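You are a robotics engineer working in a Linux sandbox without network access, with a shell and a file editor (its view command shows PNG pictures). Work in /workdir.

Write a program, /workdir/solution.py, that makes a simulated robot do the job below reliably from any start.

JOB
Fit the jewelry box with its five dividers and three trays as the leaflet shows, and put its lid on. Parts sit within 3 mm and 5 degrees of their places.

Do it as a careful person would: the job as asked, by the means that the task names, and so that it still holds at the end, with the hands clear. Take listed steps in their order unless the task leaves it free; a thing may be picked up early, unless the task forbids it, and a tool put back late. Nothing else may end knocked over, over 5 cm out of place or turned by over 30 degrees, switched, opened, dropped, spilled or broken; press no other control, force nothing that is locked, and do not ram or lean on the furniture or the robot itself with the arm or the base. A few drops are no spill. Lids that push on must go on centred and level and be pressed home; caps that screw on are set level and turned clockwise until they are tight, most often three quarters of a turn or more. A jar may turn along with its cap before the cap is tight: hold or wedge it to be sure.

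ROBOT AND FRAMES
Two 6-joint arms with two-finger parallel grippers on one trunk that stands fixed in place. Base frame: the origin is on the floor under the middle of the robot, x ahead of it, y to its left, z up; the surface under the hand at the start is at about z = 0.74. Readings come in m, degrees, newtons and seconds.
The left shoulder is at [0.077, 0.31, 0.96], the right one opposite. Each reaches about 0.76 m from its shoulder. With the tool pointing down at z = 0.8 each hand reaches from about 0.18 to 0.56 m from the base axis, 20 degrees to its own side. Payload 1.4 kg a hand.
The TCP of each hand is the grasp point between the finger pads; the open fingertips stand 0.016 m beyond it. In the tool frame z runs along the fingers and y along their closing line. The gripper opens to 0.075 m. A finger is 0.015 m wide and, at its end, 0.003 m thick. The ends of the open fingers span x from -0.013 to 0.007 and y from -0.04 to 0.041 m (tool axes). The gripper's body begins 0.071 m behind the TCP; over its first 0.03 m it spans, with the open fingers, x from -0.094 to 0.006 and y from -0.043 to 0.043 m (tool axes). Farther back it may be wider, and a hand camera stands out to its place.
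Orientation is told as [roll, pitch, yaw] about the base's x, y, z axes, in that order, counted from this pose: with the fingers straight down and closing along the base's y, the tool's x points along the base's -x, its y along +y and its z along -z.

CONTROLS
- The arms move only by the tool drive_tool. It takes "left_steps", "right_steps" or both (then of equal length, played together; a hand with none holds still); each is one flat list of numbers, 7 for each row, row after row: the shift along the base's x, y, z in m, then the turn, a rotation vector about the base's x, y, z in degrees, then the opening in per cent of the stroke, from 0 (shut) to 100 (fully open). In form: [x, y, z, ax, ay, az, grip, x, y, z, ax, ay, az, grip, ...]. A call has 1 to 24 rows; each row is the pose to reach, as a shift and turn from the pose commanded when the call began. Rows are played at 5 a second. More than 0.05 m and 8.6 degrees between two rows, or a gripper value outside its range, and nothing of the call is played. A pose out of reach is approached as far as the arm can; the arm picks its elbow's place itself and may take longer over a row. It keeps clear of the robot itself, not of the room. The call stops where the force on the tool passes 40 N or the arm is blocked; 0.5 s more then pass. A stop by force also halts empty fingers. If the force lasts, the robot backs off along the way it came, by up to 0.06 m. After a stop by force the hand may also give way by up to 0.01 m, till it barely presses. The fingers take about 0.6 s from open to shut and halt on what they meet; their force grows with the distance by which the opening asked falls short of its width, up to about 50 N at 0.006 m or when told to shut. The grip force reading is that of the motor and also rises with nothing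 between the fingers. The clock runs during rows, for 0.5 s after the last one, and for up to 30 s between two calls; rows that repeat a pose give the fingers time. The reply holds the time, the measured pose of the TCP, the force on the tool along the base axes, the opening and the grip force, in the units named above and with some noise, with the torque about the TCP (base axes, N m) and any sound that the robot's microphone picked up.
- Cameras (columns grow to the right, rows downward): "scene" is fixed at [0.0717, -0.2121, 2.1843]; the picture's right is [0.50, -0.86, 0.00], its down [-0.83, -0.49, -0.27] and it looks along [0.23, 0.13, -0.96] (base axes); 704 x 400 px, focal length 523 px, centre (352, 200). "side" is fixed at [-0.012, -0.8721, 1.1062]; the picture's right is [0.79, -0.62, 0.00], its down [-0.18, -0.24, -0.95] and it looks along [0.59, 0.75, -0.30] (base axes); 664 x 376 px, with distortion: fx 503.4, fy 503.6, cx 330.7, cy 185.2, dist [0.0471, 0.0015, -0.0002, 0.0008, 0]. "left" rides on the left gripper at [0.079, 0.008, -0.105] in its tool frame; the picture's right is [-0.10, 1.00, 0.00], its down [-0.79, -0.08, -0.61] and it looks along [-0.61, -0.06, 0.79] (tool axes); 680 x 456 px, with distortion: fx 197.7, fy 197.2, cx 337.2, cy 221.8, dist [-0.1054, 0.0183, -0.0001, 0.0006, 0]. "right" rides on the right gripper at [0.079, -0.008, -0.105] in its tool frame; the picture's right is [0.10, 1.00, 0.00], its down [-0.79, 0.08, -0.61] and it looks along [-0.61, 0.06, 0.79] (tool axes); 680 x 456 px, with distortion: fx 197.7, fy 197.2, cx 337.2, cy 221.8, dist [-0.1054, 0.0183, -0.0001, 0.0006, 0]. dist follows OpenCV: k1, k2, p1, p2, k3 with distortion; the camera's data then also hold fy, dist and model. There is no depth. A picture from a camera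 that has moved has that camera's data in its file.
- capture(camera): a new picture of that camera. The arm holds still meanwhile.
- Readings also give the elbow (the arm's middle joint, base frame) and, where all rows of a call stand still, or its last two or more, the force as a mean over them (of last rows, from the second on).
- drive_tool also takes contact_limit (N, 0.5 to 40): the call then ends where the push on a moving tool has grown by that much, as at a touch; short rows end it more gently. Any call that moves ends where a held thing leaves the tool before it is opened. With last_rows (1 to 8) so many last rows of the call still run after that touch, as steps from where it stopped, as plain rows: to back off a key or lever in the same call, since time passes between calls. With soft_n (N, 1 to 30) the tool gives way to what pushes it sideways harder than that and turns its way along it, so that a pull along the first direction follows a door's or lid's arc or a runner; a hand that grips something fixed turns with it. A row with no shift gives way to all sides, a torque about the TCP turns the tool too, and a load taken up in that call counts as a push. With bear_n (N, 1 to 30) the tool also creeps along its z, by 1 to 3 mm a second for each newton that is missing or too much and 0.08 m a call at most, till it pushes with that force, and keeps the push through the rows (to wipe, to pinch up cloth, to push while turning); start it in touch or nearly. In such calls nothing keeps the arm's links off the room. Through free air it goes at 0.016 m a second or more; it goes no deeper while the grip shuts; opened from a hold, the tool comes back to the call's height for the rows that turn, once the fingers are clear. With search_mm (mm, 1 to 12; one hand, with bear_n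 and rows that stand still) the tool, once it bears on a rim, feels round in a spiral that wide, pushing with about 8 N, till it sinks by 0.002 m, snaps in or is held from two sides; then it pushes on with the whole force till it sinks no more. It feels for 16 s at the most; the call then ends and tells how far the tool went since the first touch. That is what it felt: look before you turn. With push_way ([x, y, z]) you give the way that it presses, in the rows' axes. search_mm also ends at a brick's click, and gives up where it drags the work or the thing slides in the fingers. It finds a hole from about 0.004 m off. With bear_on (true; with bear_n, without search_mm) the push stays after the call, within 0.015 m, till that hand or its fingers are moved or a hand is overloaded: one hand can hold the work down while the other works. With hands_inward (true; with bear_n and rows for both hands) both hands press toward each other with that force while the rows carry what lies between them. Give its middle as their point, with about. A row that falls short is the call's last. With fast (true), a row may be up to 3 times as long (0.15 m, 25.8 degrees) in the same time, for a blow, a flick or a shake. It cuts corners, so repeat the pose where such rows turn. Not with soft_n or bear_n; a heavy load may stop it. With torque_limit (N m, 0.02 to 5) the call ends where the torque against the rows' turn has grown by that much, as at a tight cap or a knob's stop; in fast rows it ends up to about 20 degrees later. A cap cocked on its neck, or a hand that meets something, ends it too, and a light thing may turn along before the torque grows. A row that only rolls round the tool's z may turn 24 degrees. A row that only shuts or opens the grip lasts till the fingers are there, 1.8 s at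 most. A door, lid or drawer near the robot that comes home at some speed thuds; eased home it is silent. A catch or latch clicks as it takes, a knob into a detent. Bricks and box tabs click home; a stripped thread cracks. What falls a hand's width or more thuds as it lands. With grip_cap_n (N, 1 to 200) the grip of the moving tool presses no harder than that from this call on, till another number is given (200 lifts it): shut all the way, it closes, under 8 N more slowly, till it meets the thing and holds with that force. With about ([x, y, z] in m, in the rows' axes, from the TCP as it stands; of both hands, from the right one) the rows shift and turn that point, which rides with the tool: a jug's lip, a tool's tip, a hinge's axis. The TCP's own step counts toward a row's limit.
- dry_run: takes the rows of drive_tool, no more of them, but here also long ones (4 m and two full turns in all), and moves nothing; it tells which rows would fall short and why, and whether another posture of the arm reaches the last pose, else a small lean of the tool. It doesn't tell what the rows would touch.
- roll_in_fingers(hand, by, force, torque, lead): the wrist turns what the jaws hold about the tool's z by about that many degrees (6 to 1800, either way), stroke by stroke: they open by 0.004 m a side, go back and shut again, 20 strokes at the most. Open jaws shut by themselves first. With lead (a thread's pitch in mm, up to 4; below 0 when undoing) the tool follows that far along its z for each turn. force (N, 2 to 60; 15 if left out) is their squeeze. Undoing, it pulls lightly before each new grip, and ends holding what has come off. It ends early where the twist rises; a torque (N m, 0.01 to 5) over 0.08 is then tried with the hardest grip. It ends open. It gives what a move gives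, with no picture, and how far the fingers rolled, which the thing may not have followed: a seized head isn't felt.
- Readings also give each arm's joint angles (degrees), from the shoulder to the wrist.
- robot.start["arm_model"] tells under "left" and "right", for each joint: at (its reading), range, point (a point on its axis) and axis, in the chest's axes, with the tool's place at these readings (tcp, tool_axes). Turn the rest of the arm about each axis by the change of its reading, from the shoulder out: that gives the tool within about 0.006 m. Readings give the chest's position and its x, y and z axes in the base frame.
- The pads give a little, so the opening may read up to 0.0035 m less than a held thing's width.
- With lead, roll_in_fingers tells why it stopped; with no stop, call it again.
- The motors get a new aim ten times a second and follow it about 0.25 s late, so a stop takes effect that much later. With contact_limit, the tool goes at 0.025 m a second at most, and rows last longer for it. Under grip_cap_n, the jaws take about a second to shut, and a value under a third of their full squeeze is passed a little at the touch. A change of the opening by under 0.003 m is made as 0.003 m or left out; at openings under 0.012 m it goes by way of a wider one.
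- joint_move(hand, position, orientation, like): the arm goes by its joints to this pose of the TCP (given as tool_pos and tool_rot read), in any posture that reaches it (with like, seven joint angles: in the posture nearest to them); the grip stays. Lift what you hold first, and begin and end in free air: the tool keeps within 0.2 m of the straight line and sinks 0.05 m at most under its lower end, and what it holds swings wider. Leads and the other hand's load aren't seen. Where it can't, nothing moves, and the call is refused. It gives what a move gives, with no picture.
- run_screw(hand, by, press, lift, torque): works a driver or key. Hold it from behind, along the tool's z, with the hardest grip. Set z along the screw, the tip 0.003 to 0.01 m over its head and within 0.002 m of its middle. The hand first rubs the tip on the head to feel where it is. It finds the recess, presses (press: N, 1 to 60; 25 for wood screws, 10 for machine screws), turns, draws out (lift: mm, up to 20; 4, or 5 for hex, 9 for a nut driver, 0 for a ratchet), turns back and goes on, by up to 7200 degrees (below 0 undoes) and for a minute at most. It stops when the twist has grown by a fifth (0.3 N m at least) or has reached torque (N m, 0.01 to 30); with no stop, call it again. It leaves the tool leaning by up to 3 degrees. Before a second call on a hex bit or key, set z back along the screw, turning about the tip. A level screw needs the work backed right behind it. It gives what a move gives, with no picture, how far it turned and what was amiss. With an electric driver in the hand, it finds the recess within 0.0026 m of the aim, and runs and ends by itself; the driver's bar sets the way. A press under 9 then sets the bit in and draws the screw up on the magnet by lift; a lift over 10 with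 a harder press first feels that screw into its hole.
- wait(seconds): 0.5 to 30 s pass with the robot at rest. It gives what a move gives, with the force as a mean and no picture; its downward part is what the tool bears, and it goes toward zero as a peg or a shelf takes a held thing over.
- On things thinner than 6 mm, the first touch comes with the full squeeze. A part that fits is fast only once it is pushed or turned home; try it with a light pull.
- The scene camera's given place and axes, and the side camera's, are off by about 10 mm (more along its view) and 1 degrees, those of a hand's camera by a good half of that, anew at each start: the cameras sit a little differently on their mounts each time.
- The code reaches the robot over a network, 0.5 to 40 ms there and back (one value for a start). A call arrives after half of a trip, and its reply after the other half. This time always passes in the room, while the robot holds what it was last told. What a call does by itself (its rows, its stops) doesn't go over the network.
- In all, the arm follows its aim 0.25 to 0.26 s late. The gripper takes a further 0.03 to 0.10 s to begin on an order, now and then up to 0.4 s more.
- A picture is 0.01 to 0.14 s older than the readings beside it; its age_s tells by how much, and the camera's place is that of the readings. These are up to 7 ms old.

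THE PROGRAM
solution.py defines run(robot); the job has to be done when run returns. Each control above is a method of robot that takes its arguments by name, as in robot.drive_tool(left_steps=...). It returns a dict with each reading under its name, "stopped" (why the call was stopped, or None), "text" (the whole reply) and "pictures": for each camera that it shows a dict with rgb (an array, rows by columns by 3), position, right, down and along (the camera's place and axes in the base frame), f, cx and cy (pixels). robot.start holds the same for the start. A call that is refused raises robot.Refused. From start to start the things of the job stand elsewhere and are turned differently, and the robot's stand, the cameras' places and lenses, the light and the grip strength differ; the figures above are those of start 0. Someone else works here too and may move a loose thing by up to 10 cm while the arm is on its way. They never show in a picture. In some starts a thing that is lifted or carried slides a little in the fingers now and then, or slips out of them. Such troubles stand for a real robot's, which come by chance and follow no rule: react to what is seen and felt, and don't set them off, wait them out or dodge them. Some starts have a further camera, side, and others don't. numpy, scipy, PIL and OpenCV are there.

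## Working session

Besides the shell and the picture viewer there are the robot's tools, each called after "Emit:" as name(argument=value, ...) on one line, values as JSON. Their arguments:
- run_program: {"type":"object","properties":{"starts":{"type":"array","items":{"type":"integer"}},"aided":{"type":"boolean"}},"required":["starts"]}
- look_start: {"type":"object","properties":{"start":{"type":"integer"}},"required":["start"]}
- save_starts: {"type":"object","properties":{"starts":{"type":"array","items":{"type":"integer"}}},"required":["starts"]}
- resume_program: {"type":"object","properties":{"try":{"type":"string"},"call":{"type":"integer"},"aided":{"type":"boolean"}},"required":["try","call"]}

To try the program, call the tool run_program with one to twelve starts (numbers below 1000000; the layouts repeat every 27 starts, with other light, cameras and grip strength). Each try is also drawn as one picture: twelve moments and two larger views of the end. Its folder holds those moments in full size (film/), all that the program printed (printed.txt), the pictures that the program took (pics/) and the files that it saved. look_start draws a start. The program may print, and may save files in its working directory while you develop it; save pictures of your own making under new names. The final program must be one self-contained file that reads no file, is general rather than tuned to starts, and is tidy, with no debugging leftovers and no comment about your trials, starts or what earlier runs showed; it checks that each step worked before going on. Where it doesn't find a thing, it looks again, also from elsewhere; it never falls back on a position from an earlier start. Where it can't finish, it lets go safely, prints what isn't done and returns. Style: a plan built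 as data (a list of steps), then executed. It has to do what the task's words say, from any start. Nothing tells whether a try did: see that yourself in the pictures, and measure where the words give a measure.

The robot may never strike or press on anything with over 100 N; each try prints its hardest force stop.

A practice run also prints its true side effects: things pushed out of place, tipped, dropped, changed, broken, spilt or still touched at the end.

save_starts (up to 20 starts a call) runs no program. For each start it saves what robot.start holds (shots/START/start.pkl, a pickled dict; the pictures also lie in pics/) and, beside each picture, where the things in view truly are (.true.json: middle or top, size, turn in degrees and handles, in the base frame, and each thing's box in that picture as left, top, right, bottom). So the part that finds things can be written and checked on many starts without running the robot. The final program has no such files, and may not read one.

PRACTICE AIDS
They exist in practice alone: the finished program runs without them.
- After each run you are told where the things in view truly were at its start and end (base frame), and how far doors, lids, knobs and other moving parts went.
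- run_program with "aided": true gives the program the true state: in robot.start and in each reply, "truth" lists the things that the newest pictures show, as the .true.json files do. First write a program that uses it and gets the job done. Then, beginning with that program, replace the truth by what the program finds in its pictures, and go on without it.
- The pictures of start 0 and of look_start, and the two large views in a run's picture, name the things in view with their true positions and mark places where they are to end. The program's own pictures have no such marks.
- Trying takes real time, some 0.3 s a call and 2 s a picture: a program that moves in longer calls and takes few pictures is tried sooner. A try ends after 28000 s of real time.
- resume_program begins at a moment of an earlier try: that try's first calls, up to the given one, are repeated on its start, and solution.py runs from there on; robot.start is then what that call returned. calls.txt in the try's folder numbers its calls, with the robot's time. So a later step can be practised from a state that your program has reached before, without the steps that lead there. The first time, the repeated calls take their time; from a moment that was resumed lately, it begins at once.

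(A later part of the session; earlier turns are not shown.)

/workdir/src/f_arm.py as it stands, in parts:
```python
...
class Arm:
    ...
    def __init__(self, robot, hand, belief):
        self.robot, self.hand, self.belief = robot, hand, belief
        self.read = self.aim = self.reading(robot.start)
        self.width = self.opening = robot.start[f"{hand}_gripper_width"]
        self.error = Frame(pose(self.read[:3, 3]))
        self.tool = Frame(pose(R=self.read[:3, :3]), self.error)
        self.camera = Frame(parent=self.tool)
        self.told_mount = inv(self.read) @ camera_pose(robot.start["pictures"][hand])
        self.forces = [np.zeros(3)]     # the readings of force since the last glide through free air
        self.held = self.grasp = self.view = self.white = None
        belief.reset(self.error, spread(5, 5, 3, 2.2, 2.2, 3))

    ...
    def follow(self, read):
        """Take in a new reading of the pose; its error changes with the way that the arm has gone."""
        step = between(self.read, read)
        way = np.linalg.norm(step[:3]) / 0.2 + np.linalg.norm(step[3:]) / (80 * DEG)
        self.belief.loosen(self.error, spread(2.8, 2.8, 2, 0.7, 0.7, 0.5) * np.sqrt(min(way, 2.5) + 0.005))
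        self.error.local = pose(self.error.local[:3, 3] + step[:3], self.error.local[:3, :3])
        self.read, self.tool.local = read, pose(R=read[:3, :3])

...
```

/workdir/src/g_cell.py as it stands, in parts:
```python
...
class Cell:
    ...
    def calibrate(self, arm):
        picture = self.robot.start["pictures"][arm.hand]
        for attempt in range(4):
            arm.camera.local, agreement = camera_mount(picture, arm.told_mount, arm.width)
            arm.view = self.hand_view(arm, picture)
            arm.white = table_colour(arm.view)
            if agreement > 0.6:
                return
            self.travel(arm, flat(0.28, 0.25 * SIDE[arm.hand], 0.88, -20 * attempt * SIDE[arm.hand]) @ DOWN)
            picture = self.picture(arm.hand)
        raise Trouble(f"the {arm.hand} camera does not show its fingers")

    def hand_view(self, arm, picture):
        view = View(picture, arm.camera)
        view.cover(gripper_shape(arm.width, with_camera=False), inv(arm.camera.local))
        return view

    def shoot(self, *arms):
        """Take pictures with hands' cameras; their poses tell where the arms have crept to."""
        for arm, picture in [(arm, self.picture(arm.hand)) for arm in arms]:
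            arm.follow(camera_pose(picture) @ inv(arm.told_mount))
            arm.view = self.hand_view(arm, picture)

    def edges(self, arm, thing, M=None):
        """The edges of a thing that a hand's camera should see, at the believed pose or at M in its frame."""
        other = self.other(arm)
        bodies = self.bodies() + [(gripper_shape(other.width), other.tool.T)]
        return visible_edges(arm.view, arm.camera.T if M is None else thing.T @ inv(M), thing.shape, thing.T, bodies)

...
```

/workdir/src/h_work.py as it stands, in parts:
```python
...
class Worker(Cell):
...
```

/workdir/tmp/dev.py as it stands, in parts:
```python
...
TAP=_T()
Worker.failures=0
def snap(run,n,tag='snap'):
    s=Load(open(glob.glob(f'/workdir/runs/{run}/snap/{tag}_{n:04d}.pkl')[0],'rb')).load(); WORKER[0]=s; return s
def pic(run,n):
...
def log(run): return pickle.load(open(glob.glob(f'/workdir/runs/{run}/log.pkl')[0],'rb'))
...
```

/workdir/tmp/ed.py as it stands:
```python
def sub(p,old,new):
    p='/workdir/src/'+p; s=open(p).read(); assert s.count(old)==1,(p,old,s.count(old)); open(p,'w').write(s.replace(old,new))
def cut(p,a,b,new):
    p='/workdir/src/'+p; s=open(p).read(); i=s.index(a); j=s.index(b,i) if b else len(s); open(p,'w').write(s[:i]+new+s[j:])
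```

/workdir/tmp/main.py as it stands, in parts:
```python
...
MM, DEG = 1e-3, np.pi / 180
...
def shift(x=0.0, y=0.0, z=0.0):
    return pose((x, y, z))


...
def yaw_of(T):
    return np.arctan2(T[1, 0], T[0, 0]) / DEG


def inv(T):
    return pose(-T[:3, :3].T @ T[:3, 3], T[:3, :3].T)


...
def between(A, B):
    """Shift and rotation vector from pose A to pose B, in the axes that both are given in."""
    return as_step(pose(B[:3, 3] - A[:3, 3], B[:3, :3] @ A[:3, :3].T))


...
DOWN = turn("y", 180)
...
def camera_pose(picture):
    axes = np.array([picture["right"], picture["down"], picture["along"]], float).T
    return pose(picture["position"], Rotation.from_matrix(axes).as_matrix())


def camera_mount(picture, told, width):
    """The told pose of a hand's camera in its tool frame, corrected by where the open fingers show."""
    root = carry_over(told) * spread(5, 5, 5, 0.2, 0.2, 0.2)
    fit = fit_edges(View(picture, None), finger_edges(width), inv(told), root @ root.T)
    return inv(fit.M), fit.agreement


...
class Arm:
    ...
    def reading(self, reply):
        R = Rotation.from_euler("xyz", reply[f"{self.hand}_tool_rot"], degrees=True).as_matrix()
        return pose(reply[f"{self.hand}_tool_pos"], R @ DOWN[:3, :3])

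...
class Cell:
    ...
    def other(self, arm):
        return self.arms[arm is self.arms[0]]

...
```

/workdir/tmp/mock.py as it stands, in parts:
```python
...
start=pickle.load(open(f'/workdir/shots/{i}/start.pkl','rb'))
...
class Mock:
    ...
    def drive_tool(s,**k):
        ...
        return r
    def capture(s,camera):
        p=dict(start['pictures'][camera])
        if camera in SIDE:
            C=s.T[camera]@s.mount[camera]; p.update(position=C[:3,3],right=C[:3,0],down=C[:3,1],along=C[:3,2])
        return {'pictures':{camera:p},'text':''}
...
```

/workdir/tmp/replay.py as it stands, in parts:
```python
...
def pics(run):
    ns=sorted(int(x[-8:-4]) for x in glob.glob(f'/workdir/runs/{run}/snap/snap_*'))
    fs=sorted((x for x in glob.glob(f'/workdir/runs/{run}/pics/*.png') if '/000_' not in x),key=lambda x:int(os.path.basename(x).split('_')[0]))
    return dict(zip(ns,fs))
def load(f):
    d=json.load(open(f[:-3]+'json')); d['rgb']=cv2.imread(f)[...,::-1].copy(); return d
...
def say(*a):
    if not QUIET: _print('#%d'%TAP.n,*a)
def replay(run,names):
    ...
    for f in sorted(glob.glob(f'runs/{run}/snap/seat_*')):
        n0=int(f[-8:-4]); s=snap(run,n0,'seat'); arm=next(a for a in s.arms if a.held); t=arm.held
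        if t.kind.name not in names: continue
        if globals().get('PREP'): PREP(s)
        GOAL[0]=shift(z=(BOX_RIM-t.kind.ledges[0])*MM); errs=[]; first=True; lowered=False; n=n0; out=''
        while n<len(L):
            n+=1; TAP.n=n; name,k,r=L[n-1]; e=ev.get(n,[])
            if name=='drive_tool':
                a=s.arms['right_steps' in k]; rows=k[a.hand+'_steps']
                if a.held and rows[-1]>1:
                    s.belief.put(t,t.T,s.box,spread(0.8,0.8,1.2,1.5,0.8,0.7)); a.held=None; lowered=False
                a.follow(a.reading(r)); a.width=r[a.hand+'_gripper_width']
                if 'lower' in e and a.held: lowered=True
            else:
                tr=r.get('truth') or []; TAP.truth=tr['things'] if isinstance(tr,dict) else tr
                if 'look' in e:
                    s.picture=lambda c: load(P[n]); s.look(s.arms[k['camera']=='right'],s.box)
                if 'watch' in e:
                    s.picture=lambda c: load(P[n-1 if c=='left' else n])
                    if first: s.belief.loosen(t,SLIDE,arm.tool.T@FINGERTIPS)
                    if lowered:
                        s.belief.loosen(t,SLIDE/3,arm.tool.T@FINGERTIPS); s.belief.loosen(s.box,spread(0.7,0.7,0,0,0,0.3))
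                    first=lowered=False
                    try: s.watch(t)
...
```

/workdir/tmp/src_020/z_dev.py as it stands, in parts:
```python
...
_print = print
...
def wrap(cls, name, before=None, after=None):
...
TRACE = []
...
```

```bash
cd /workdir && cat > tmp/creep3.py <<'E'
exec(open('tmp/replay.py').read().split("QUIET=")[0])
np.set_printoptions(precision=2)
for run in sys.argv[1:]:
    L=log(run); P=pics(run); s=snap(run,max(P))
    for a in s.arms:
      h=a.hand; k_=0
      for n in range(2,len(L)-3):
        if L[n-1][0]=='capture' and L[n-1][1]['camera']==h:
            b=max(i for i in range(n-1) if L[i][0]=='drive_tool') if n>3 else None
            c=min(i for i in range(n,len(L)) if L[i][0]=='drive_tool')
            if b and h+'_steps' in L[b][1] and h+'_steps' not in L[c][1]:
                T0_,T2=a.reading(L[b][2]),a.reading(L[c][2]); T1=camera_pose(json.load(open(P[n][:-3]+'json')))@inv(a.told_mount)
                k_+=1
                if k_<7: _print(run,h,n,'pic-drive',between(T0_,T1)[:3]/MM,'later-drive',between(T0_,T2)[:3]/MM,'yaw %.0f'%yaw_of(T1@DOWN), L[b][2]['time_s'],L[c][2]['time_s'],len(L[c][1][s.other(a).hand+'_steps'])//7)
E
python tmp/creep3.py 020_start{25,8}
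```

```text
020_start25 left 69 pic-drive [-1.53  0.61 -0.13] later-drive [-2.2 -0.1  0.4] yaw -89 115.1 120.8 24
020_start25 left 316 pic-drive [0.2  1.1  0.33] later-drive [-2.1 -0.7  0.4] yaw 91 307.6 310.6 11
020_start25 left 474 pic-drive [-1.71  0.55  0.25] later-drive [-3.3 -0.5  0.7] yaw -90 434.9 436.9 6
020_start25 left 533 pic-drive [-0.24 -0.3   0.06] later-drive [-2.1  0.6  1.5] yaw -11 479.4 484.4 18
020_start25 left 563 pic-drive [-0.69  0.15  0.09] later-drive [ 0.6 -0.2 -0.6] yaw -28 539.1 544.8 24
020_start25 left 638 pic-drive [-1.48  0.97  0.11] later-drive [-2.   1.9  0.2] yaw -93 616.9 623.1 24
020_start25 right 72 pic-drive [-1.02  0.47  0.58] later-drive [-0.3  0.4 -0.3] yaw 68 121.6 126.5 21
020_start25 right 318 pic-drive [0.11 0.78 0.37] later-drive [2.6 1.3 0.6] yaw 29 310.6 316.4 24
020_start25 right 476 pic-drive [-0.02  0.22  0.64] later-drive [ 0.5 -0.5  0.4] yaw 10 436.9 441.9 21
020_start25 right 536 pic-drive [-0.84  0.73  0.56] later-drive [0.9 1.  0.1] yaw 79 484.4 489.4 16
020_start25 right 561 pic-drive [-1.24  0.56  0.65] later-drive [-3.8 -0.5  1.3] yaw 89 536.1 539.1 11
020_start25 right 641 pic-drive [-0.66  0.72  0.2 ] later-drive [ 0.7  0.7 -0.7] yaw 68 624.0 626.7 8
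020_start8 left 50 pic-drive [-0.02  1.62 -0.24] later-drive [-0.6  0.3  1.4] yaw -85 85.8 89.6 15
020_start8 left 123 pic-drive [-0.18  1.19 -0.76] later-drive [-1.6 -0.4 -0.2] yaw -85 148.6 150.2 3
020_start8 left 337 pic-drive [ 1.35 -0.23 -0.26] later-drive [-0.2 -0.4  1.2] yaw 95 319.0 320.7 4
020_start8 left 416 pic-drive [-0.3   1.05 -0.42] later-drive [-2.9 -0.6  0.6] yaw -85 384.1 389.7 24
020_start8 left 476 pic-drive [-0.43  0.27 -0.01] later-drive [-1.8  1.1  1.4] yaw 1 435.7 442.3 23
020_start8 left 498 pic-drive [-0.    0.26 -0.39] later-drive [ 0.4 -0.1  0.1] yaw -11 460.3 466.1 24
020_start8 right 52 pic-drive [0.19 0.29 0.41] later-drive [1.2 0.1 0. ] yaw 11 89.6 95.3 23
020_start8 right 125 pic-drive [0.08 0.11 0.19] later-drive [-0.1 -0.3  0. ] yaw 10 150.2 155.8 24
020_start8 right 339 pic-drive [-0.08  0.26  0.3 ] later-drive [-0.2 -1.1 -0.3] yaw 12 320.7 326.6 24
020_start8 right 419 pic-drive [-0.51  0.99 -0.14] later-drive [-0.1  0.4  0. ] yaw 149 390.8 396.5 23
020_start8 right 496 pic-drive [-0.33  0.26  0.3 ] later-drive [-2.5  0.4  0.6] yaw 32 456.7 460.3 13
020_start8 right 568 pic-drive [-0.73  0.26  0.02] later-drive [-1.6 -1.8  0.2] yaw 94 533.8 536.9 8
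```

```bash
cd /workdir && python - <<'E'
exec(open('/workdir/tmp/ed.py').read())
cut('g_cell.py','    def shoot(self, *arms):','    def edges(self','''    def shoot(self, *arms):
        """Take pictures with hands' cameras, after reading where the arms have crept to."""
        reply = self.robot.wait(seconds=0.5)
        for arm, picture in [(arm, self.picture(arm.hand)) for arm in arms]:
            arm.follow(arm.reading(reply))
            arm.view = self.hand_view(arm, picture)

''')
sub('g_cell.py','''        picture = self.robot.start["pictures"][arm.hand]
        for attempt in range(4):
            arm.camera.local, agreement = camera_mount(picture, arm.told_mount, arm.width)
''','''        picture = self.robot.start["pictures"][arm.hand]
        told = inv(arm.reading(self.robot.start)) @ camera_pose(picture)
        for attempt in range(4):
            arm.camera.local, agreement = camera_mount(picture, told, arm.width)
''')
sub('f_arm.py','''        self.told_mount = inv(self.read) @ camera_pose(robot.start["pictures"][hand])
''','')
E
python - <<'E'
p='/workdir/tmp/mock.py'; s=open(p).read()
s=s.replace("    def capture(s,camera):","    def wait(s,seconds): return s.drive_tool()\n    def capture(s,camera):"); open(p,'w').write(s)
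p='/workdir/tmp/replay.py'; s=open(p).read()
s=s.replace("""            else:
                tr=r.get""","""            elif name=='wait': W[0]=r
            else:
                tr=r.get""").replace("                a=s.arms['right_steps' in k]; rows","                W[0]=r; a=s.arms['right_steps' in k]; rows").replace("ALL=[]","ALL=[]; W=[None]; TAP.wait=lambda **k: W[0]")
open(p,'w').write(s)
p='/workdir/tmp/dev.py'; s=open(p).read()
s=s.replace("WORKER[0]=s; return s","WORKER[0]=s; TAP.wait=TAP.__dict__.get('wait') or (lambda **k: next(r for _,_,r in log(CUR[0])[CUR[1]-1::-1] if 'left_tool_pos' in r)); CUR[:]=run,n; return s").replace("Worker.failures=0","Worker.failures=0; CUR=[0,0]"); open(p,'w').write(s)
E
cat > tmp/x_bias.py <<'E'
_over = Worker.over; ANG = np.random.default_rng().uniform(0, 2 * np.pi); BIAS = shift(2.8 * MM * np.cos(ANG), 2.8 * MM * np.sin(ANG))
def over(s, arm, place, *a):
    return _over(s, arm, BIAS @ place if arm.held.kind.name == 'lid' else place, *a)
Worker.over = over
wrap(Worker, 'tuck', lambda s, *a: (TRACE.clear(), say('tuck bias', BIAS[:2, 3] / MM)), lambda s, r, *a: say('tucked', TRACE))
E
python build.py; python build.py dev tmp/x_bias.py; python tmp/mock.py 15 | tail -5
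```

```text
1695 lines
1829 lines
#403 fit the left short divider: no short was found
#408 fit the left short divider: no short was found
#413 fit the left short divider: no short was found
#413 not done: fit the left short divider; put the red tray on the left; put the green tray in the middle; put the blue tray on the right; put the lid on
#413 end t=316 real=79
```

```bash
cd /workdir; ls; ls tmp | head -80; wc -l src/*.py; grep -n PRINT /tmp/mock15/say.txt | head -20; cat tmp/mock.py
```

```text
build.py
pics
runs
shots
solution.py
src
start0
tmp
a.png
b.png
base.py
base2.py
boxviews.pkl
boxviews2.pkl
c.png
calls.py
creep.py
creep2.py
creep3.py
dev.py
ed.py
fake.py
fing.py
fing2.py
fingV.pkl
geo1.py
geo2.py
geo3.py
geo4.py
geo5.py
grip.py
h_work_with_post.py
kin.py
kin0.py
m0.png
m1.png
m2.png
main.py
mock.py
mont.py
o1
o1.txt
o2
o2.txt
plan0.py
r0.6.txt
r0.txt
r1.txt
r2.txt
reach.py
replay.py
rp2.py
sel.sh
src_018
src_020
t_a.py
t_body.py
t_body2.py
t_f.py
t_j.py
t_joint.py
t_meet.py
t_mount.py
t_moves.py
t_plan.py
t_post.py
t_prof.py
t_reach.py
t_servo.py
t_servo2.py
t_servo3.py
t_servo4.py
t_shape.py
t_site.py
t_spot.py
t_v.py
t_w.py
track.py
vis.py
x_bias.py
x_drop.py
x_meet.py
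x_servo.py
  135 src/a_geometry.py
  146 src/b_shapes.py
  277 src/c_vision.py
   96 src/d_spot.py
   80 src/e_things.py
  161 src/f_arm.py
  348 src/g_cell.py
  452 src/h_work.py
  127 src/z_dev.py
 1822 total
83:#386 PRINT fit the left short divider: no short was found
87:#393 PRINT fit the left short divider: no short was found
91:#398 PRINT fit the left short divider: no short was found
95:#403 PRINT fit the left short divider: no short was found
99:#408 PRINT fit the left short divider: no short was found
103:#413 PRINT fit the left short divider: no short was found
104:#413 PRINT not done: fit the left short divider; put the red tray on the left; put the green tray in the middle; put the blue tray on the right; put the lid on
105:#413 PRINT end t=316 real=79
# smoke test of solution.py (dev build) with a kinematic mock robot; usage: mock.py start
import sys,os,pickle,shutil
src=open('/workdir/solution.py').read(); i=sys.argv[1]
start=pickle.load(open(f'/workdir/shots/{i}/start.pkl','rb'))
d=f'/tmp/mock{i}'; shutil.rmtree(d,ignore_errors=True); os.makedirs(d); os.chdir(d)
exec(compile(src,'solution.py','exec'),globals())
class Mock:
    class Refused(Exception): pass
    def __init__(s):
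        s.start=start; s.T={h:Arm.reading(type('A',(),{'hand':h}),start) for h in SIDE}; s.w={h:.075 for h in SIDE}; s.t=0
        s.mount={h:inv(s.T[h])@camera_pose(start['pictures'][h]) for h in SIDE}
    def drive_tool(s,**k):
        r={'stopped':None,'text':'','time_s':s.t}
        for h in SIDE:
            if h+'_steps' in k:
                rows=np.reshape(k[h+'_steps'],(-1,7)); assert len(rows)<=24 and (rows[:,6]>=0).all() and (rows[:,6]<=100).all()
                dd=np.diff(np.r_[np.zeros((1,7)),rows],axis=0)
                Rs=Rotation.from_rotvec(np.r_[np.zeros((1,3)),rows[:,3:6]]*DEG)
                assert np.linalg.norm(dd[:,:3],axis=1).max()<=.05 and (Rs[1:]*Rs[:-1].inv()).magnitude().max()<=8.6*DEG,'row too long'
                s.T[h]=moved(s.T[h],rows[-1,:6]*np.repeat([1,DEG],3)); s.t+=.2*len(rows)+.5
                s.w[h]=rows[-1,6]*.00075 if rows[-1,6]>0 else (G[0].width if G[0] and G[0].arm.hand==h else 0)
            r[h+'_tool_pos']=s.T[h][:3,3].tolist(); r[h+'_tool_rot']=Rotation.from_matrix(s.T[h][:3,:3]@DOWN[:3,:3].T).as_euler('xyz',degrees=True).tolist()
            r[h+'_gripper_width']=s.w[h]; r[h+'_force']=[0,0,0]
        return r
    def wait(s,seconds): return s.drive_tool()
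    def capture(s,camera):
        p=dict(start['pictures'][camera])
        if camera in SIDE:
            C=s.T[camera]@s.mount[camera]; p.update(position=C[:3,3],right=C[:3,0],down=C[:3,1],along=C[:3,2])
        return {'pictures':{camera:p},'text':''}
G=[None]
_g=Worker.grip
def grip(s,t,choose):
    def c(): G[0]=choose(); return G[0]
    return _g(s,t,c)
Worker.grip=grip
def fit_edges(view,edges,expected,doubt,around=None):
    if view.camera is None: return _fe(view,edges,expected,doubt,around)
    f=Fit(expected,np.diag(spread(.5,.5,.5,.3,.3,.3)**-2),RANDOM.uniform(.7,1),1); FITS.append((edges,f,expected)); return f
_scan=Cell.scan; N=[0]
def scan(s,view,white,things):
    N[0]+=1
    return _scan(s,view,white,[t for t in things if N[0]==1 or t.kind.name not in('box','long','short')])
Cell.scan=scan
_lg=Worker.let_go
def lg(s,arm,parent):
    t=arm.held
    if parent: t.local=inv(arm.tool.T)@s.box.T@GOAL[0]
    _lg(s,arm,parent)
Worker.let_go=lg
_rec=Worker.recover
def rec(s):
    if 'DROPPED' in globals() and DROPPED:
        for a in s.arms: a.width=0 if a.held else a.width
    _rec(s)
Worker.recover=rec
snapshot=lambda *a:None
run(Mock())
t=open('say.txt').read()
if 'Traceback' in t: _print(t[t.index('Traceback'):][-1500:])
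```

```bash
cd /workdir; cat src/h_work.py
```

```text
# ---------------------------------------------------------------- the work

NUDGES = ((0, 0), (0, 0), (0, 0), (0, 0.8), (0, -0.8), (1, 0), (-1, 0), (0, 0))     # where to try at the rim (mm)


class Worker(Cell):

    def find_all(self):
        for arm in self.arms:
            self.calibrate(arm)
        self.survey()
        self.inspect_box()

    def inspect_box(self):
        """A close look at the box, which also tells how far the scene camera is off."""
        if not self.box.located:
            raise Trouble("the box was not found")
        for arm in self.arms:
            if self.overlook(arm, self.box):
                self.regard(arm, self.box)

    # -- taking and letting go

    def regard(self, arm, thing):
        """Look at a thing till it keeps still; it has to be near where it is believed to be."""
        near = [other for other in self.loose() if other is not thing and other.kind.name != "board"
                and np.linalg.norm(other.T[:2, 3] - thing.T[:2, 3]) < 0.16]
        for _ in range(4):
            before = (inv(arm.camera.T) @ thing.T)[:3, 3]
            if not self.look(arm, thing, *near)[thing]:
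                break
            if np.linalg.norm((inv(arm.camera.T) @ thing.T)[:3, 3] - before) < 15 * MM:
                return
        raise Trouble(f"the {thing.kind.name} is not where it was")

    def approach(self, thing, grasp):
        arm, T = grasp.arm, grasp.taking(thing.T)
        arm.opening = grasp.opening(30)
        self.travel(arm, T @ shift(z=(self.clear_height() - arm.lowest(T)) / T[2, 2]))
        self.regard(arm, thing)

    def grip(self, thing, choose):
        """Close a hand on a thing, by the grasp that `choose` gives for its latest pose."""
        grasp = None
        for _ in range(4):
            last, grasp = grasp, choose()
            if grasp is None:
                raise Trouble(f"no grasp reaches the {thing.kind.name}")
            if last and last.arm is grasp.arm and last.tool[:3, 1] @ grasp.tool[:3, 1] > 0.9:
                break
            self.approach(thing, grasp)
        arm = grasp.arm
        arm.opening = grasp.opening(18)
        arm.glide(grasp.taking(thing.T) @ shift(z=-0.032), 0.012)
        self.regard(arm, thing)
        arm.lower(grasp.taking(thing.T), grasp.taking(thing.T)[:3, 2], 4 * MM, limit=4)
        self.regard(arm, thing)
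        miss = as_step(inv(grasp.taking(thing.T)) @ arm.tool.T)
        if np.linalg.norm(miss[:3]) > 5 * MM:
            raise Trouble(f"the fingers did not get round the {thing.kind.name}")
        arm.set_opening(0)
        if not -3.6 * MM < arm.width - grasp.width < 4 * MM:
            arm.set_opening(grasp.opening(18))
            raise Trouble(f"the fingers missed the {thing.kind.name}")
        return grasp

    def pick(self, thing, choose):
        grasp = self.grip(thing, choose)
        arm, boxed = grasp.arm, gap(self.box.shape, self.box.T, footprint(thing.shape, thing.T)) < 0
        tips, wanted = arm.tool.T @ FINGERTIPS, grasp.tool @ FINGERTIPS
        off = as_step(inv(tips) @ thing.T @ wanted) * [1, 0, 1, 0, 1, 0]    # the pads set the rest straight
        self.belief.put(thing, tips @ as_pose(off) @ inv(wanted), arm.tool, np.zeros(6))
        self.belief.loosen(thing, spread(1, 1, 1, 1.5, 1, 1.5), tips)
        arm.held, arm.grasp, thing.place = thing, grasp, None
        way = UP if boxed else UP - tips[:3, 2]
        arm.draw(0.018 * way / way[2], 0.005)
        self.rise(arm, UP if boxed else -tips[:3, 2])
        self.check_hold(arm)

    def check_hold(self, arm):
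        thing = arm.held
        self.belief.loosen(thing, SLIDE, arm.tool.T @ FINGERTIPS)
        if self.look(arm, thing)[thing] is False:
            raise Trouble(f"the {thing.kind.name} does not show in the fingers")

    def let_go(self, arm, parent):
        thing = arm.held
        self.belief.put(thing, thing.T, parent, spread(0.8, 0.8, 1.2, 1.5, 0.8, 0.7))
        arm.held, arm.opening = None, arm.grasp.opening(9)
        arm.play([shift(z=np.clip(arm.push(-UP) - 1.5, 0, 6) * 0.6 * MM) @ arm.aim] * 3)
        arm.draw(0.025 * UP, 0.007)
        self.rise(arm)

    # -- the box

    def awkwardness(self, B):
        """How hard it is to reach all places in the box when it stands at B."""
        left, right = self.arms
        total = 0
        for arm, name, x, y in ((left, "long", 0, 20.5), (left, "short", 45, 0), (right, "red", -60, 0), (right, "lid", 0, 0)):
            kind = KINDS[name]
            goal = B @ flat(x * MM, y * MM, (BOX_RIM - kind.ledges[0]) * MM, 90 * (name == "short"))
            total += min(((pitch - kind.pitch) / 15) ** 2
                         + self.putting(arm, goal @ half @ grip_pose(*kind.grips[0][:4], pitch), hover_height(kind))
                         for pitch in (5, 15, 25, 35) for half in HALF_TURNS)
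        return min(total, 1000)

    def crowding(self, start, end):
        """How much the box would crowd other things on its way and at its end: the cost and the worst of them."""
        way, costs = between(start, end), []
        for thing in self.loose():
            if thing is not self.box and np.linalg.norm(thing.T[:2, 3] - end[:2, 3]) < 0.42:
                points = footprint(thing.shape, thing.T)
                gaps = [gap(self.box.shape, moved(start, way * t), points) for t in np.linspace(0, 1, 6)]
                wanted = 8 * MM if thing.kind.name == "board" else 20 * MM
                short = max(0, min(gaps[0], 8 * MM) - min(gaps)) + max(0, wanted - gaps[-1]) / 2
                costs.append(((short / (5 * MM)) ** 2, thing))
        return sum(cost for cost, _ in costs), max(costs, key=lambda pair: pair[0], default=(0, None))[1]

    def best_site(self):
        """Where the box is best worked on, and what has to make room for it first."""
        now = self.box.T
        sites = [now] + [flat(x, y, now[2, 3], yaw) for x in np.arange(0.32, 0.47, 0.02)
                         for y in np.arange(-0.03, 0.13, 0.025) for yaw in (-102, -90, -78)]
        options = []
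        for B in sites:
            cost = self.awkwardness(B) + (B is not now) * (1 + 8 * np.linalg.norm(B[:2, 3] - now[:2, 3]))
            if cost < min((option[0] for option in options), default=np.inf):
                crowding, worst = self.crowding(now, B)
                options.append((cost + crowding, B, None))
                if worst and worst.kind.name in ("red", "green", "blue", "lid"):
                    worst.located = False
                    options.append((cost + 6 + self.crowding(now, B)[0], B, worst))
                    worst.located = True
        return min(options, key=lambda option: option[0])[1:]

    def bring_box(self):
        """Slide the box to where both arms can work in it."""
        box = self.box
        for _ in range(4):
            site, obstacle = self.best_site()
            if obstacle:
                self.set_aside(obstacle, keep_clear=[moved(box.T, between(box.T, site) * t) for t in (0.5, 1)])
            elif np.allclose(site, box.T):
                break
            else:
                self.slide_box(site)
        self.box_site = box.T

    def slide_box(self, site):
        box = self.box

        def choose():
            found = [(grasp.cost + self.strain(grasp.arm, [grasp.taking(site), shift(z=0.04) @ grasp.taking(site)]), grasp)
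                     for grasp in self.grasps(box, box.T) if abs(grasp.roll) < 5]
            found = sorted((pair for pair in found if pair[0] < np.inf), key=lambda pair: pair[0])
            return next((grasp for _, grasp in found if self.can_take(box, box.T, grasp)), None)
        grasp = self.grip(box, choose)
        arm, start, hold = grasp.arm, box.T, inv(box.T) @ grasp.arm.tool.T
        aims = [arm.as_read(B @ hold) for B in line(start, site, 0.008)]
        if self.clearance(arm, aims) < ARMS_APART:
            self.park(self.other(arm))
        try:
            arm.play(aims)
        finally:
            box.local = moved(start, between(start, arm.tool.T @ inv(hold)) * [1, 1, 0, 0, 0, 1])
            self.belief.loosen(box, spread(6, 6, 0.3, 0.1, 0.1, 5))
            arm.glide(arm.tool.T)
            arm.set_opening(grasp.opening(20))
        self.rise(arm)
        self.regard(arm, box)

    # -- moving a thing out of the way or into reach

    def resting_places(self, thing, keep_clear):
        """Free level poses for a thing on the table or on a board, nearest first."""
        found = []
        obstacles = [(other.shape, other.T) for other in self.loose() if other is not thing and other.kind.name != "board"]
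        obstacles += [(self.box.shape, B) for B in keep_clear]
        for x, y, yaw in itertools.product(np.arange(0.26, 0.56, 0.04), np.arange(-0.48, 0.49, 0.04), range(0, 180, 45)):
            T = flat(x, y, TABLE, yaw)
            points = footprint(thing.shape, T, 0.025)
            if points[:, 0].min() < 0.2 or abs(points[:, 1]).max() > 0.54:
                continue
            if any(gap(shape, S, points) < 0.035 for shape, S in obstacles):
                continue
            for board in self.loose("board"):
                if gap(BOARD, board.T, points) < 0.012:
                    racked = board.T[1, 3] > self.box.T[1, 3]
                    within = (abs(apply(inv(board.T), points)[:, :2]) < BOARD.bounds[1, :2] - 0.01).all()
                    T = shift(z=BOARD.bounds[1, 2]) @ T if within and not racked else None
                    break
            if T is not None:
                found.append(T)
        return sorted(found, key=lambda T: np.linalg.norm(T[:2, 3] - thing.T[:2, 3]))

    def rest_for(self, arm, keep_clear, goal):
        """Where an arm can put down what it holds so that it can be taken well afterwards."""
        thing = arm.held
        for T, half in itertools.product(self.resting_places(thing, keep_clear), HALF_TURNS):
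            P = T @ half @ inv(thing.local)
            if self.putting(arm, P, 0.08) < 1 and self.room(P, arm.grasp.opening(30), thing) > 0:
                arm.held = None
                after = next(iter(self.grasps(thing, T)), None) if goal is None else self.transfer(thing, T, goal)
                arm.held = thing
                if after and after.cost < 4:
                    return T @ half
        raise Trouble(f"there is no room to put the {thing.kind.name} down")

    def set_aside(self, thing, keep_clear=(), goal=None):
        if not self.holder(thing):
            self.pick(thing, lambda: next((grasp for grasp in self.grasps(thing, thing.T)
                                           if self.can_take(thing, thing.T, grasp)), None))
        arm = self.holder(thing)
        T = self.rest_for(arm, keep_clear, goal)
        self.travel(arm, shift(z=self.clear_height() - T[2, 3]) @ T @ inv(thing.local))
        self.check_hold(arm)
        arm.glide(shift(z=0.02) @ T @ inv(thing.local))
        arm.lower(shift(z=-0.012) @ T @ inv(thing.local), step=2 * MM)
        self.let_go(arm, None)
        self.belief.put(thing, flat(*thing.T[:2, 3], T[2, 3], yaw_of(thing.T)), None, spread(5, 5, 2, 2, 2, 4))
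        self.regard(arm, thing)

    # -- putting a part into the box

    def post(self, watcher, thing, T, poses):
        """Set a free hand where it best sees the box and a part at T, while the other hand passes through poses."""
        view, arm, box = watcher.view, self.other(watcher), self.box
        outline = apply(box.T, np.r_[box.shape.corners, footprint(box.shape, shift(z=BOX_RIM * MM), 0.07)[:-1]])
        points = np.r_[outline, apply(T, thing.shape.points[::len(thing.shape.points) // 20])]
        busy = np.concatenate([arm.balls(P) for P in poses]
                              + [arm_balls(arm.hand, P) for P in arm.sweep(poses[0], self.clear_height())[::2]])
        holder, whims = gripper_shape(arm.width), self.whims()

        def worth(P):
            C = P @ watcher.camera.local
            rays, local = points - C[:3, 3], apply(inv(C), points)
            shown = view.shows(view.pixels(local)) & (unit(local)[:, 2] > 0.5)
            clear = shown & (holder.cast(poses[-1], C[:3, 3], rays)[0] > 1)
            broadside = np.linalg.norm(np.cross(unit(rays), T[:3, 0]), axis=1)
            sharpness = (clear * broadside / np.linalg.norm(rays, axis=1)).sum()
            return shown[:len(outline)].mean() ** 2 * sharpness * (1 - 0.15 * next(whims))

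        def is_safe(P):
            balls = watcher.balls(P)
            return (watcher.margin(P) > 4 and balls[:, 0].max() < 0.58 and ball_gap(balls, busy) > ARMS_APART + 0.008
                    and gap(box.shape, box.T, P[None, :3, 3]) > 0.02
                    and self.clearance(watcher, watcher.sweep(P, self.clear_height())) > ARMS_APART)

        options, floor = [(1.25 * worth(watcher.tool.T), watcher.tool.T)], self.clear_height()
        for bearing, distance, skew, pitch in itertools.product(
                range(60, 161, 20), np.arange(0.18, 0.4, 0.04), range(-50, 51, 25), (0, 25)):
            eye = flat(*box.T[:2, 3], TABLE + 0.2, SIDE[watcher.hand] * bearing) @ shift(x=distance)
            P = eye @ turn("z", 180 + skew) @ turn("y", -pitch) @ DOWN @ pose(-watcher.camera.local[:3, 3])
            P = shift(z=max(0, floor - watcher.lowest(P))) @ P
            options.append((worth(P), P))
        best = next((P for _, P in sorted(options, key=lambda option: -option[0]) if is_safe(P)), None)
        if best is not None and best is not options[0][1]:
            watcher.opening = 0.012
            self.travel(watcher, best)

    def watch(self, thing):
        """Look at the box and at a part on its way into it with both hands; the plainest sights count first."""
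        self.shoot(*self.arms)
        seen = {self.box: [], thing: []}
        sizes = {(arm, sight): self.edges(arm, sight).plainness.sum() for arm in self.arms for sight in seen}
        for arm, sight in sorted(sizes, key=lambda pair: (pair[0].held is not pair[1], -sizes[pair])):
            if sight is self.box and thing.kind.name == "lid" and gap(thing.shape, thing.T, arm.tool.T[None, :3, 3]) < 0:
                continue
            minor = any(seen[sight]) and sizes[arm, sight] < 0.5 * sizes[self.other(arm), sight]
            seen[sight].append(self.match(arm, sight, confirm=minor))
        if not any(seen[self.box]):
            raise Trouble("the box does not show where it should")
        if False in seen[thing] and not any(seen[thing]):
            raise Trouble(f"the {thing.kind.name} does not show where it should")

    def over(self, arm, place, height, aside=0):
        """The tool pose that holds a part some mm over a place in the box and some mm aside along the box."""
        return self.box.T @ shift(aside * MM, 0, height * MM) @ place @ inv(arm.held.local)

    def misfit(self, thing, place):
        """How far a part is from a place: along its x and y, and with the highest corner of its foot (mm)."""
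        S = inv(self.box.T @ place) @ thing.T
        return np.r_[abs(S[:2, 3]), apply(S, thing.shape.corners[::2])[:, 2].max()] / MM

    def after_touch(self, arm, place):
        """Look at a held part that may have touched the box; gives its misfit."""
        self.belief.loosen(arm.held, SLIDE / 3, arm.tool.T @ FINGERTIPS)
        self.belief.loosen(self.box, spread(0.7, 0.7, 0, 0, 0, 0.3))
        self.watch(arm.held)
        return self.misfit(arm.held, place)

    def enter(self, arm, place, aside):
        """Bring the held part past the box's rim."""
        thing, rim = arm.held, arm.held.kind.ledges[0]
        for attempt, nudge in enumerate(NUDGES):
            nudged = place @ shift(*np.multiply(nudge, MM))
            arm.glide(self.over(arm, nudged, rim + 17, aside), 0.003)
            for height in (9, 4):
                arm.lower(self.over(arm, nudged, rim + height, aside))
                self.watch(thing)
            if thing.kind.name == "lid" and attempt % 2:
                self.tuck(arm, place)
            arm.lower(self.over(arm, nudged, rim - 5.5, aside), limit=2.5, patience=4)
            if self.after_touch(arm, place)[2] < max(rim - 2.5, thing.kind.leeway[2]):
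                return
            arm.draw(25 * MM * UP, 0.008)
        raise Trouble(f"the {thing.kind.name} does not pass the rim")

    def tuck(self, arm, place):
        """Dip a corner of the lid into the box, slide it into the box's corner and lay the lid level there."""
        corner = shift(*arm.held.shape.hi[0, :2])
        tip = corner @ turn("y", 2.5) @ turn("x", -3.5) @ inv(corner)
        inside, against, level = (self.over(arm, place @ shift(off * MM, off * MM) @ lean, 0)
                                  for off, lean in ((-4, tip), (8, tip), (6, np.eye(4))))
        arm.glide(shift(z=0.012) @ inside, 0.002)
        arm.lower(inside, limit=1.5)
        arm.carry(inside, against, 0.002)
        arm.carry(against, shift(z=-1.5 * MM) @ level, 0.001)

    def sink(self, arm, place, aside):
        """Bring the held part from the rim down onto its place."""
        kind = arm.held.kind
        for attempt in range(8):
            for ledge in kind.ledges[1:]:
                arm.lower(self.over(arm, place, ledge + 6, aside), step=4 * MM, limit=5)
                arm.lower(self.over(arm, place, ledge - 3, aside), limit=3.5, patience=3)
            arm.lower(self.over(arm, place, 8), step=4 * MM, limit=5)
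            arm.lower(self.over(arm, place, -4), limit=4)
            along, _, height = self.after_touch(arm, place)
            down = height < kind.leeway[2] - 0.8 * (kind.name != "lid")
            if down and (along < kind.leeway[0] - 0.8 or attempt > 2):
                return
            if down or attempt % 2:
                arm.draw(7 * MM * UP, 0.004)
            if not down:
                arm.wiggle(2 * MM)
        raise Trouble(f"the {kind.name} does not go down")

    def seat(self, arm, place, drift):
        """Lower the held part into its place; `drift` tells how far off it keeps along the box at each ledge."""
        thing, watcher = arm.held, self.other(arm)
        hover, bottom, rim = (self.over(arm, place, height) for height in (
            hover_height(thing.kind) / MM, 0, thing.kind.ledges[0]))
        self.post(watcher, thing, rim @ thing.local, [hover, bottom, rim])
        self.look(watcher, self.box)
        self.travel(arm, self.over(arm, place, hover_height(thing.kind) / MM))
        self.belief.loosen(thing, SLIDE, arm.tool.T @ FINGERTIPS)
        self.watch(thing)
        self.enter(arm, place, drift[0])
        self.sink(arm, place, drift[1])
        self.let_go(arm, self.box)
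        if thing.kind.name == "lid":    # from one side, a lid that rides on the rim can look seated
            self.post(arm, thing, thing.T, [watcher.tool.T])
            self.belief.loosen(thing, spread(3, 3, 2, 1.5, 1.5, 1))
        self.watch(thing)

    def is_home(self, thing, place):
        turned = abs(yaw_of(inv(self.box.T @ place) @ thing.T))
        return turned < 4.5 and (self.misfit(thing, place) < thing.kind.leeway).all()

    def put_in(self, name, x, y, yaw, drift=(0, 0)):
        """Put a part of a kind at its place in the box (mm and degrees in the box's frame)."""
        place = flat(x * MM, y * MM, (BOX_RIM - KINDS[name].ledges[0]) * MM, yaw)
        parts = [thing for thing in self.of_kind(name) if thing.located and thing.place is None]
        if not parts:
            raise Trouble(f"no {name} was found")
        thing = min(parts, key=lambda part: (part.parent is None, np.linalg.norm(part.T[:2, 3])))
        for _ in range(3):
            arm = self.holder(thing)
            if arm and self.way_round(arm, place) is not None:
                break
            if arm or self.transfer(thing, thing.T, self.box.T @ place) is None:
                self.set_aside(thing, goal=self.box.T @ place)
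            self.pick(thing, lambda: self.transfer(thing, thing.T, self.box.T @ place))
        else:
            raise Trouble(f"no hold brings the {name} to its place")
        place = self.way_round(arm, place)
        self.seat(arm, place, drift)
        if not self.is_home(thing, place):
            raise Trouble(f"the {name} does not sit in its place")
        thing.place = place

    # -- after trouble

    def recover(self):
        """Get the hands clear, find everything anew and bring the box back if it has been moved."""
        for arm in self.arms:
            if arm.held and arm.width < max(arm.grasp.width - 3.6 * MM, 0.6 * MM):
                self.belief.put(arm.held, arm.held.T, None, spread(50, 50, 50, 30, 30, 30))
                arm.held.located, arm.held.fallen, arm.held = False, True, None
            if arm.held is None and arm.opening == 0:
                arm.set_opening(min(arm.width + 0.012, STROKE))
            self.rise(arm)
        self.survey()
        if self.box_site is not None and self.awkwardness(self.box.T) > self.awkwardness(self.box_site) + 4:
            self.bring_box()

    def put_down(self, arm):
        """Put a held part on a free place, or failing that on whatever lies below."""
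        try:
            self.set_aside(arm.held)
        except Trouble:
            if arm.held:
                arm.lower(shift(z=TABLE - 0.01 - arm.lowest(arm.tool.T)) @ arm.tool.T, step=4 * MM)
                self.let_go(arm, None)

    def finish(self):
        for arm in self.arms:
            if arm.held:
                self.put_down(arm)
            self.park(arm)


# ---------------------------------------------------------------- the plan

PLAN = [
    ("find the things", Worker.find_all, ()),
    ("slide the box within reach of both arms", Worker.bring_box, ()),
    ("fit the far long divider", Worker.put_in, ("long", 0, 20.5, 0)),
    ("fit the near long divider", Worker.put_in, ("long", 0, -20.5, 0)),
    ("fit the right short divider", Worker.put_in, ("short", 45, 0, 90)),
    ("fit the middle short divider", Worker.put_in, ("short", 0, 0, 90)),
    ("fit the left short divider", Worker.put_in, ("short", -45, 0, 90)),
    ("put the red tray on the left", Worker.put_in, ("red", -59.5, 0, 0, (3, 0))),
    ("put the green tray in the middle", Worker.put_in, ("green", -0.3, 0, 0, (3, 2))),
    ("put the blue tray on the right", Worker.put_in, ("blue", 59.4, 0, 0, (-1.5, 0.3))),
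    ("put the lid on", Worker.put_in, ("lid", 0, 0, 0)),
]
ATTEMPTS = 6


def attempt(worker, title, action, arguments):
    """Try a step till it works; after each failure the robot takes stock first."""
    for failures in range(ATTEMPTS):
        worker.failures = failures
        try:
            if failures:
                worker.recover()
            action(worker, *arguments)
            return True
        except (Trouble, worker.robot.Refused) as trouble:
            print(f"{title}: {trouble}")
    return False


def run(robot):
    worker, left = Worker(robot), list(PLAN)
    while left and attempt(worker, *left[0]):
        left.pop(0)
    attempt(worker, "clear the hands", Worker.finish, ())
    print("not done: " + "; ".join(step[0] for step in left) if left else "done")
```

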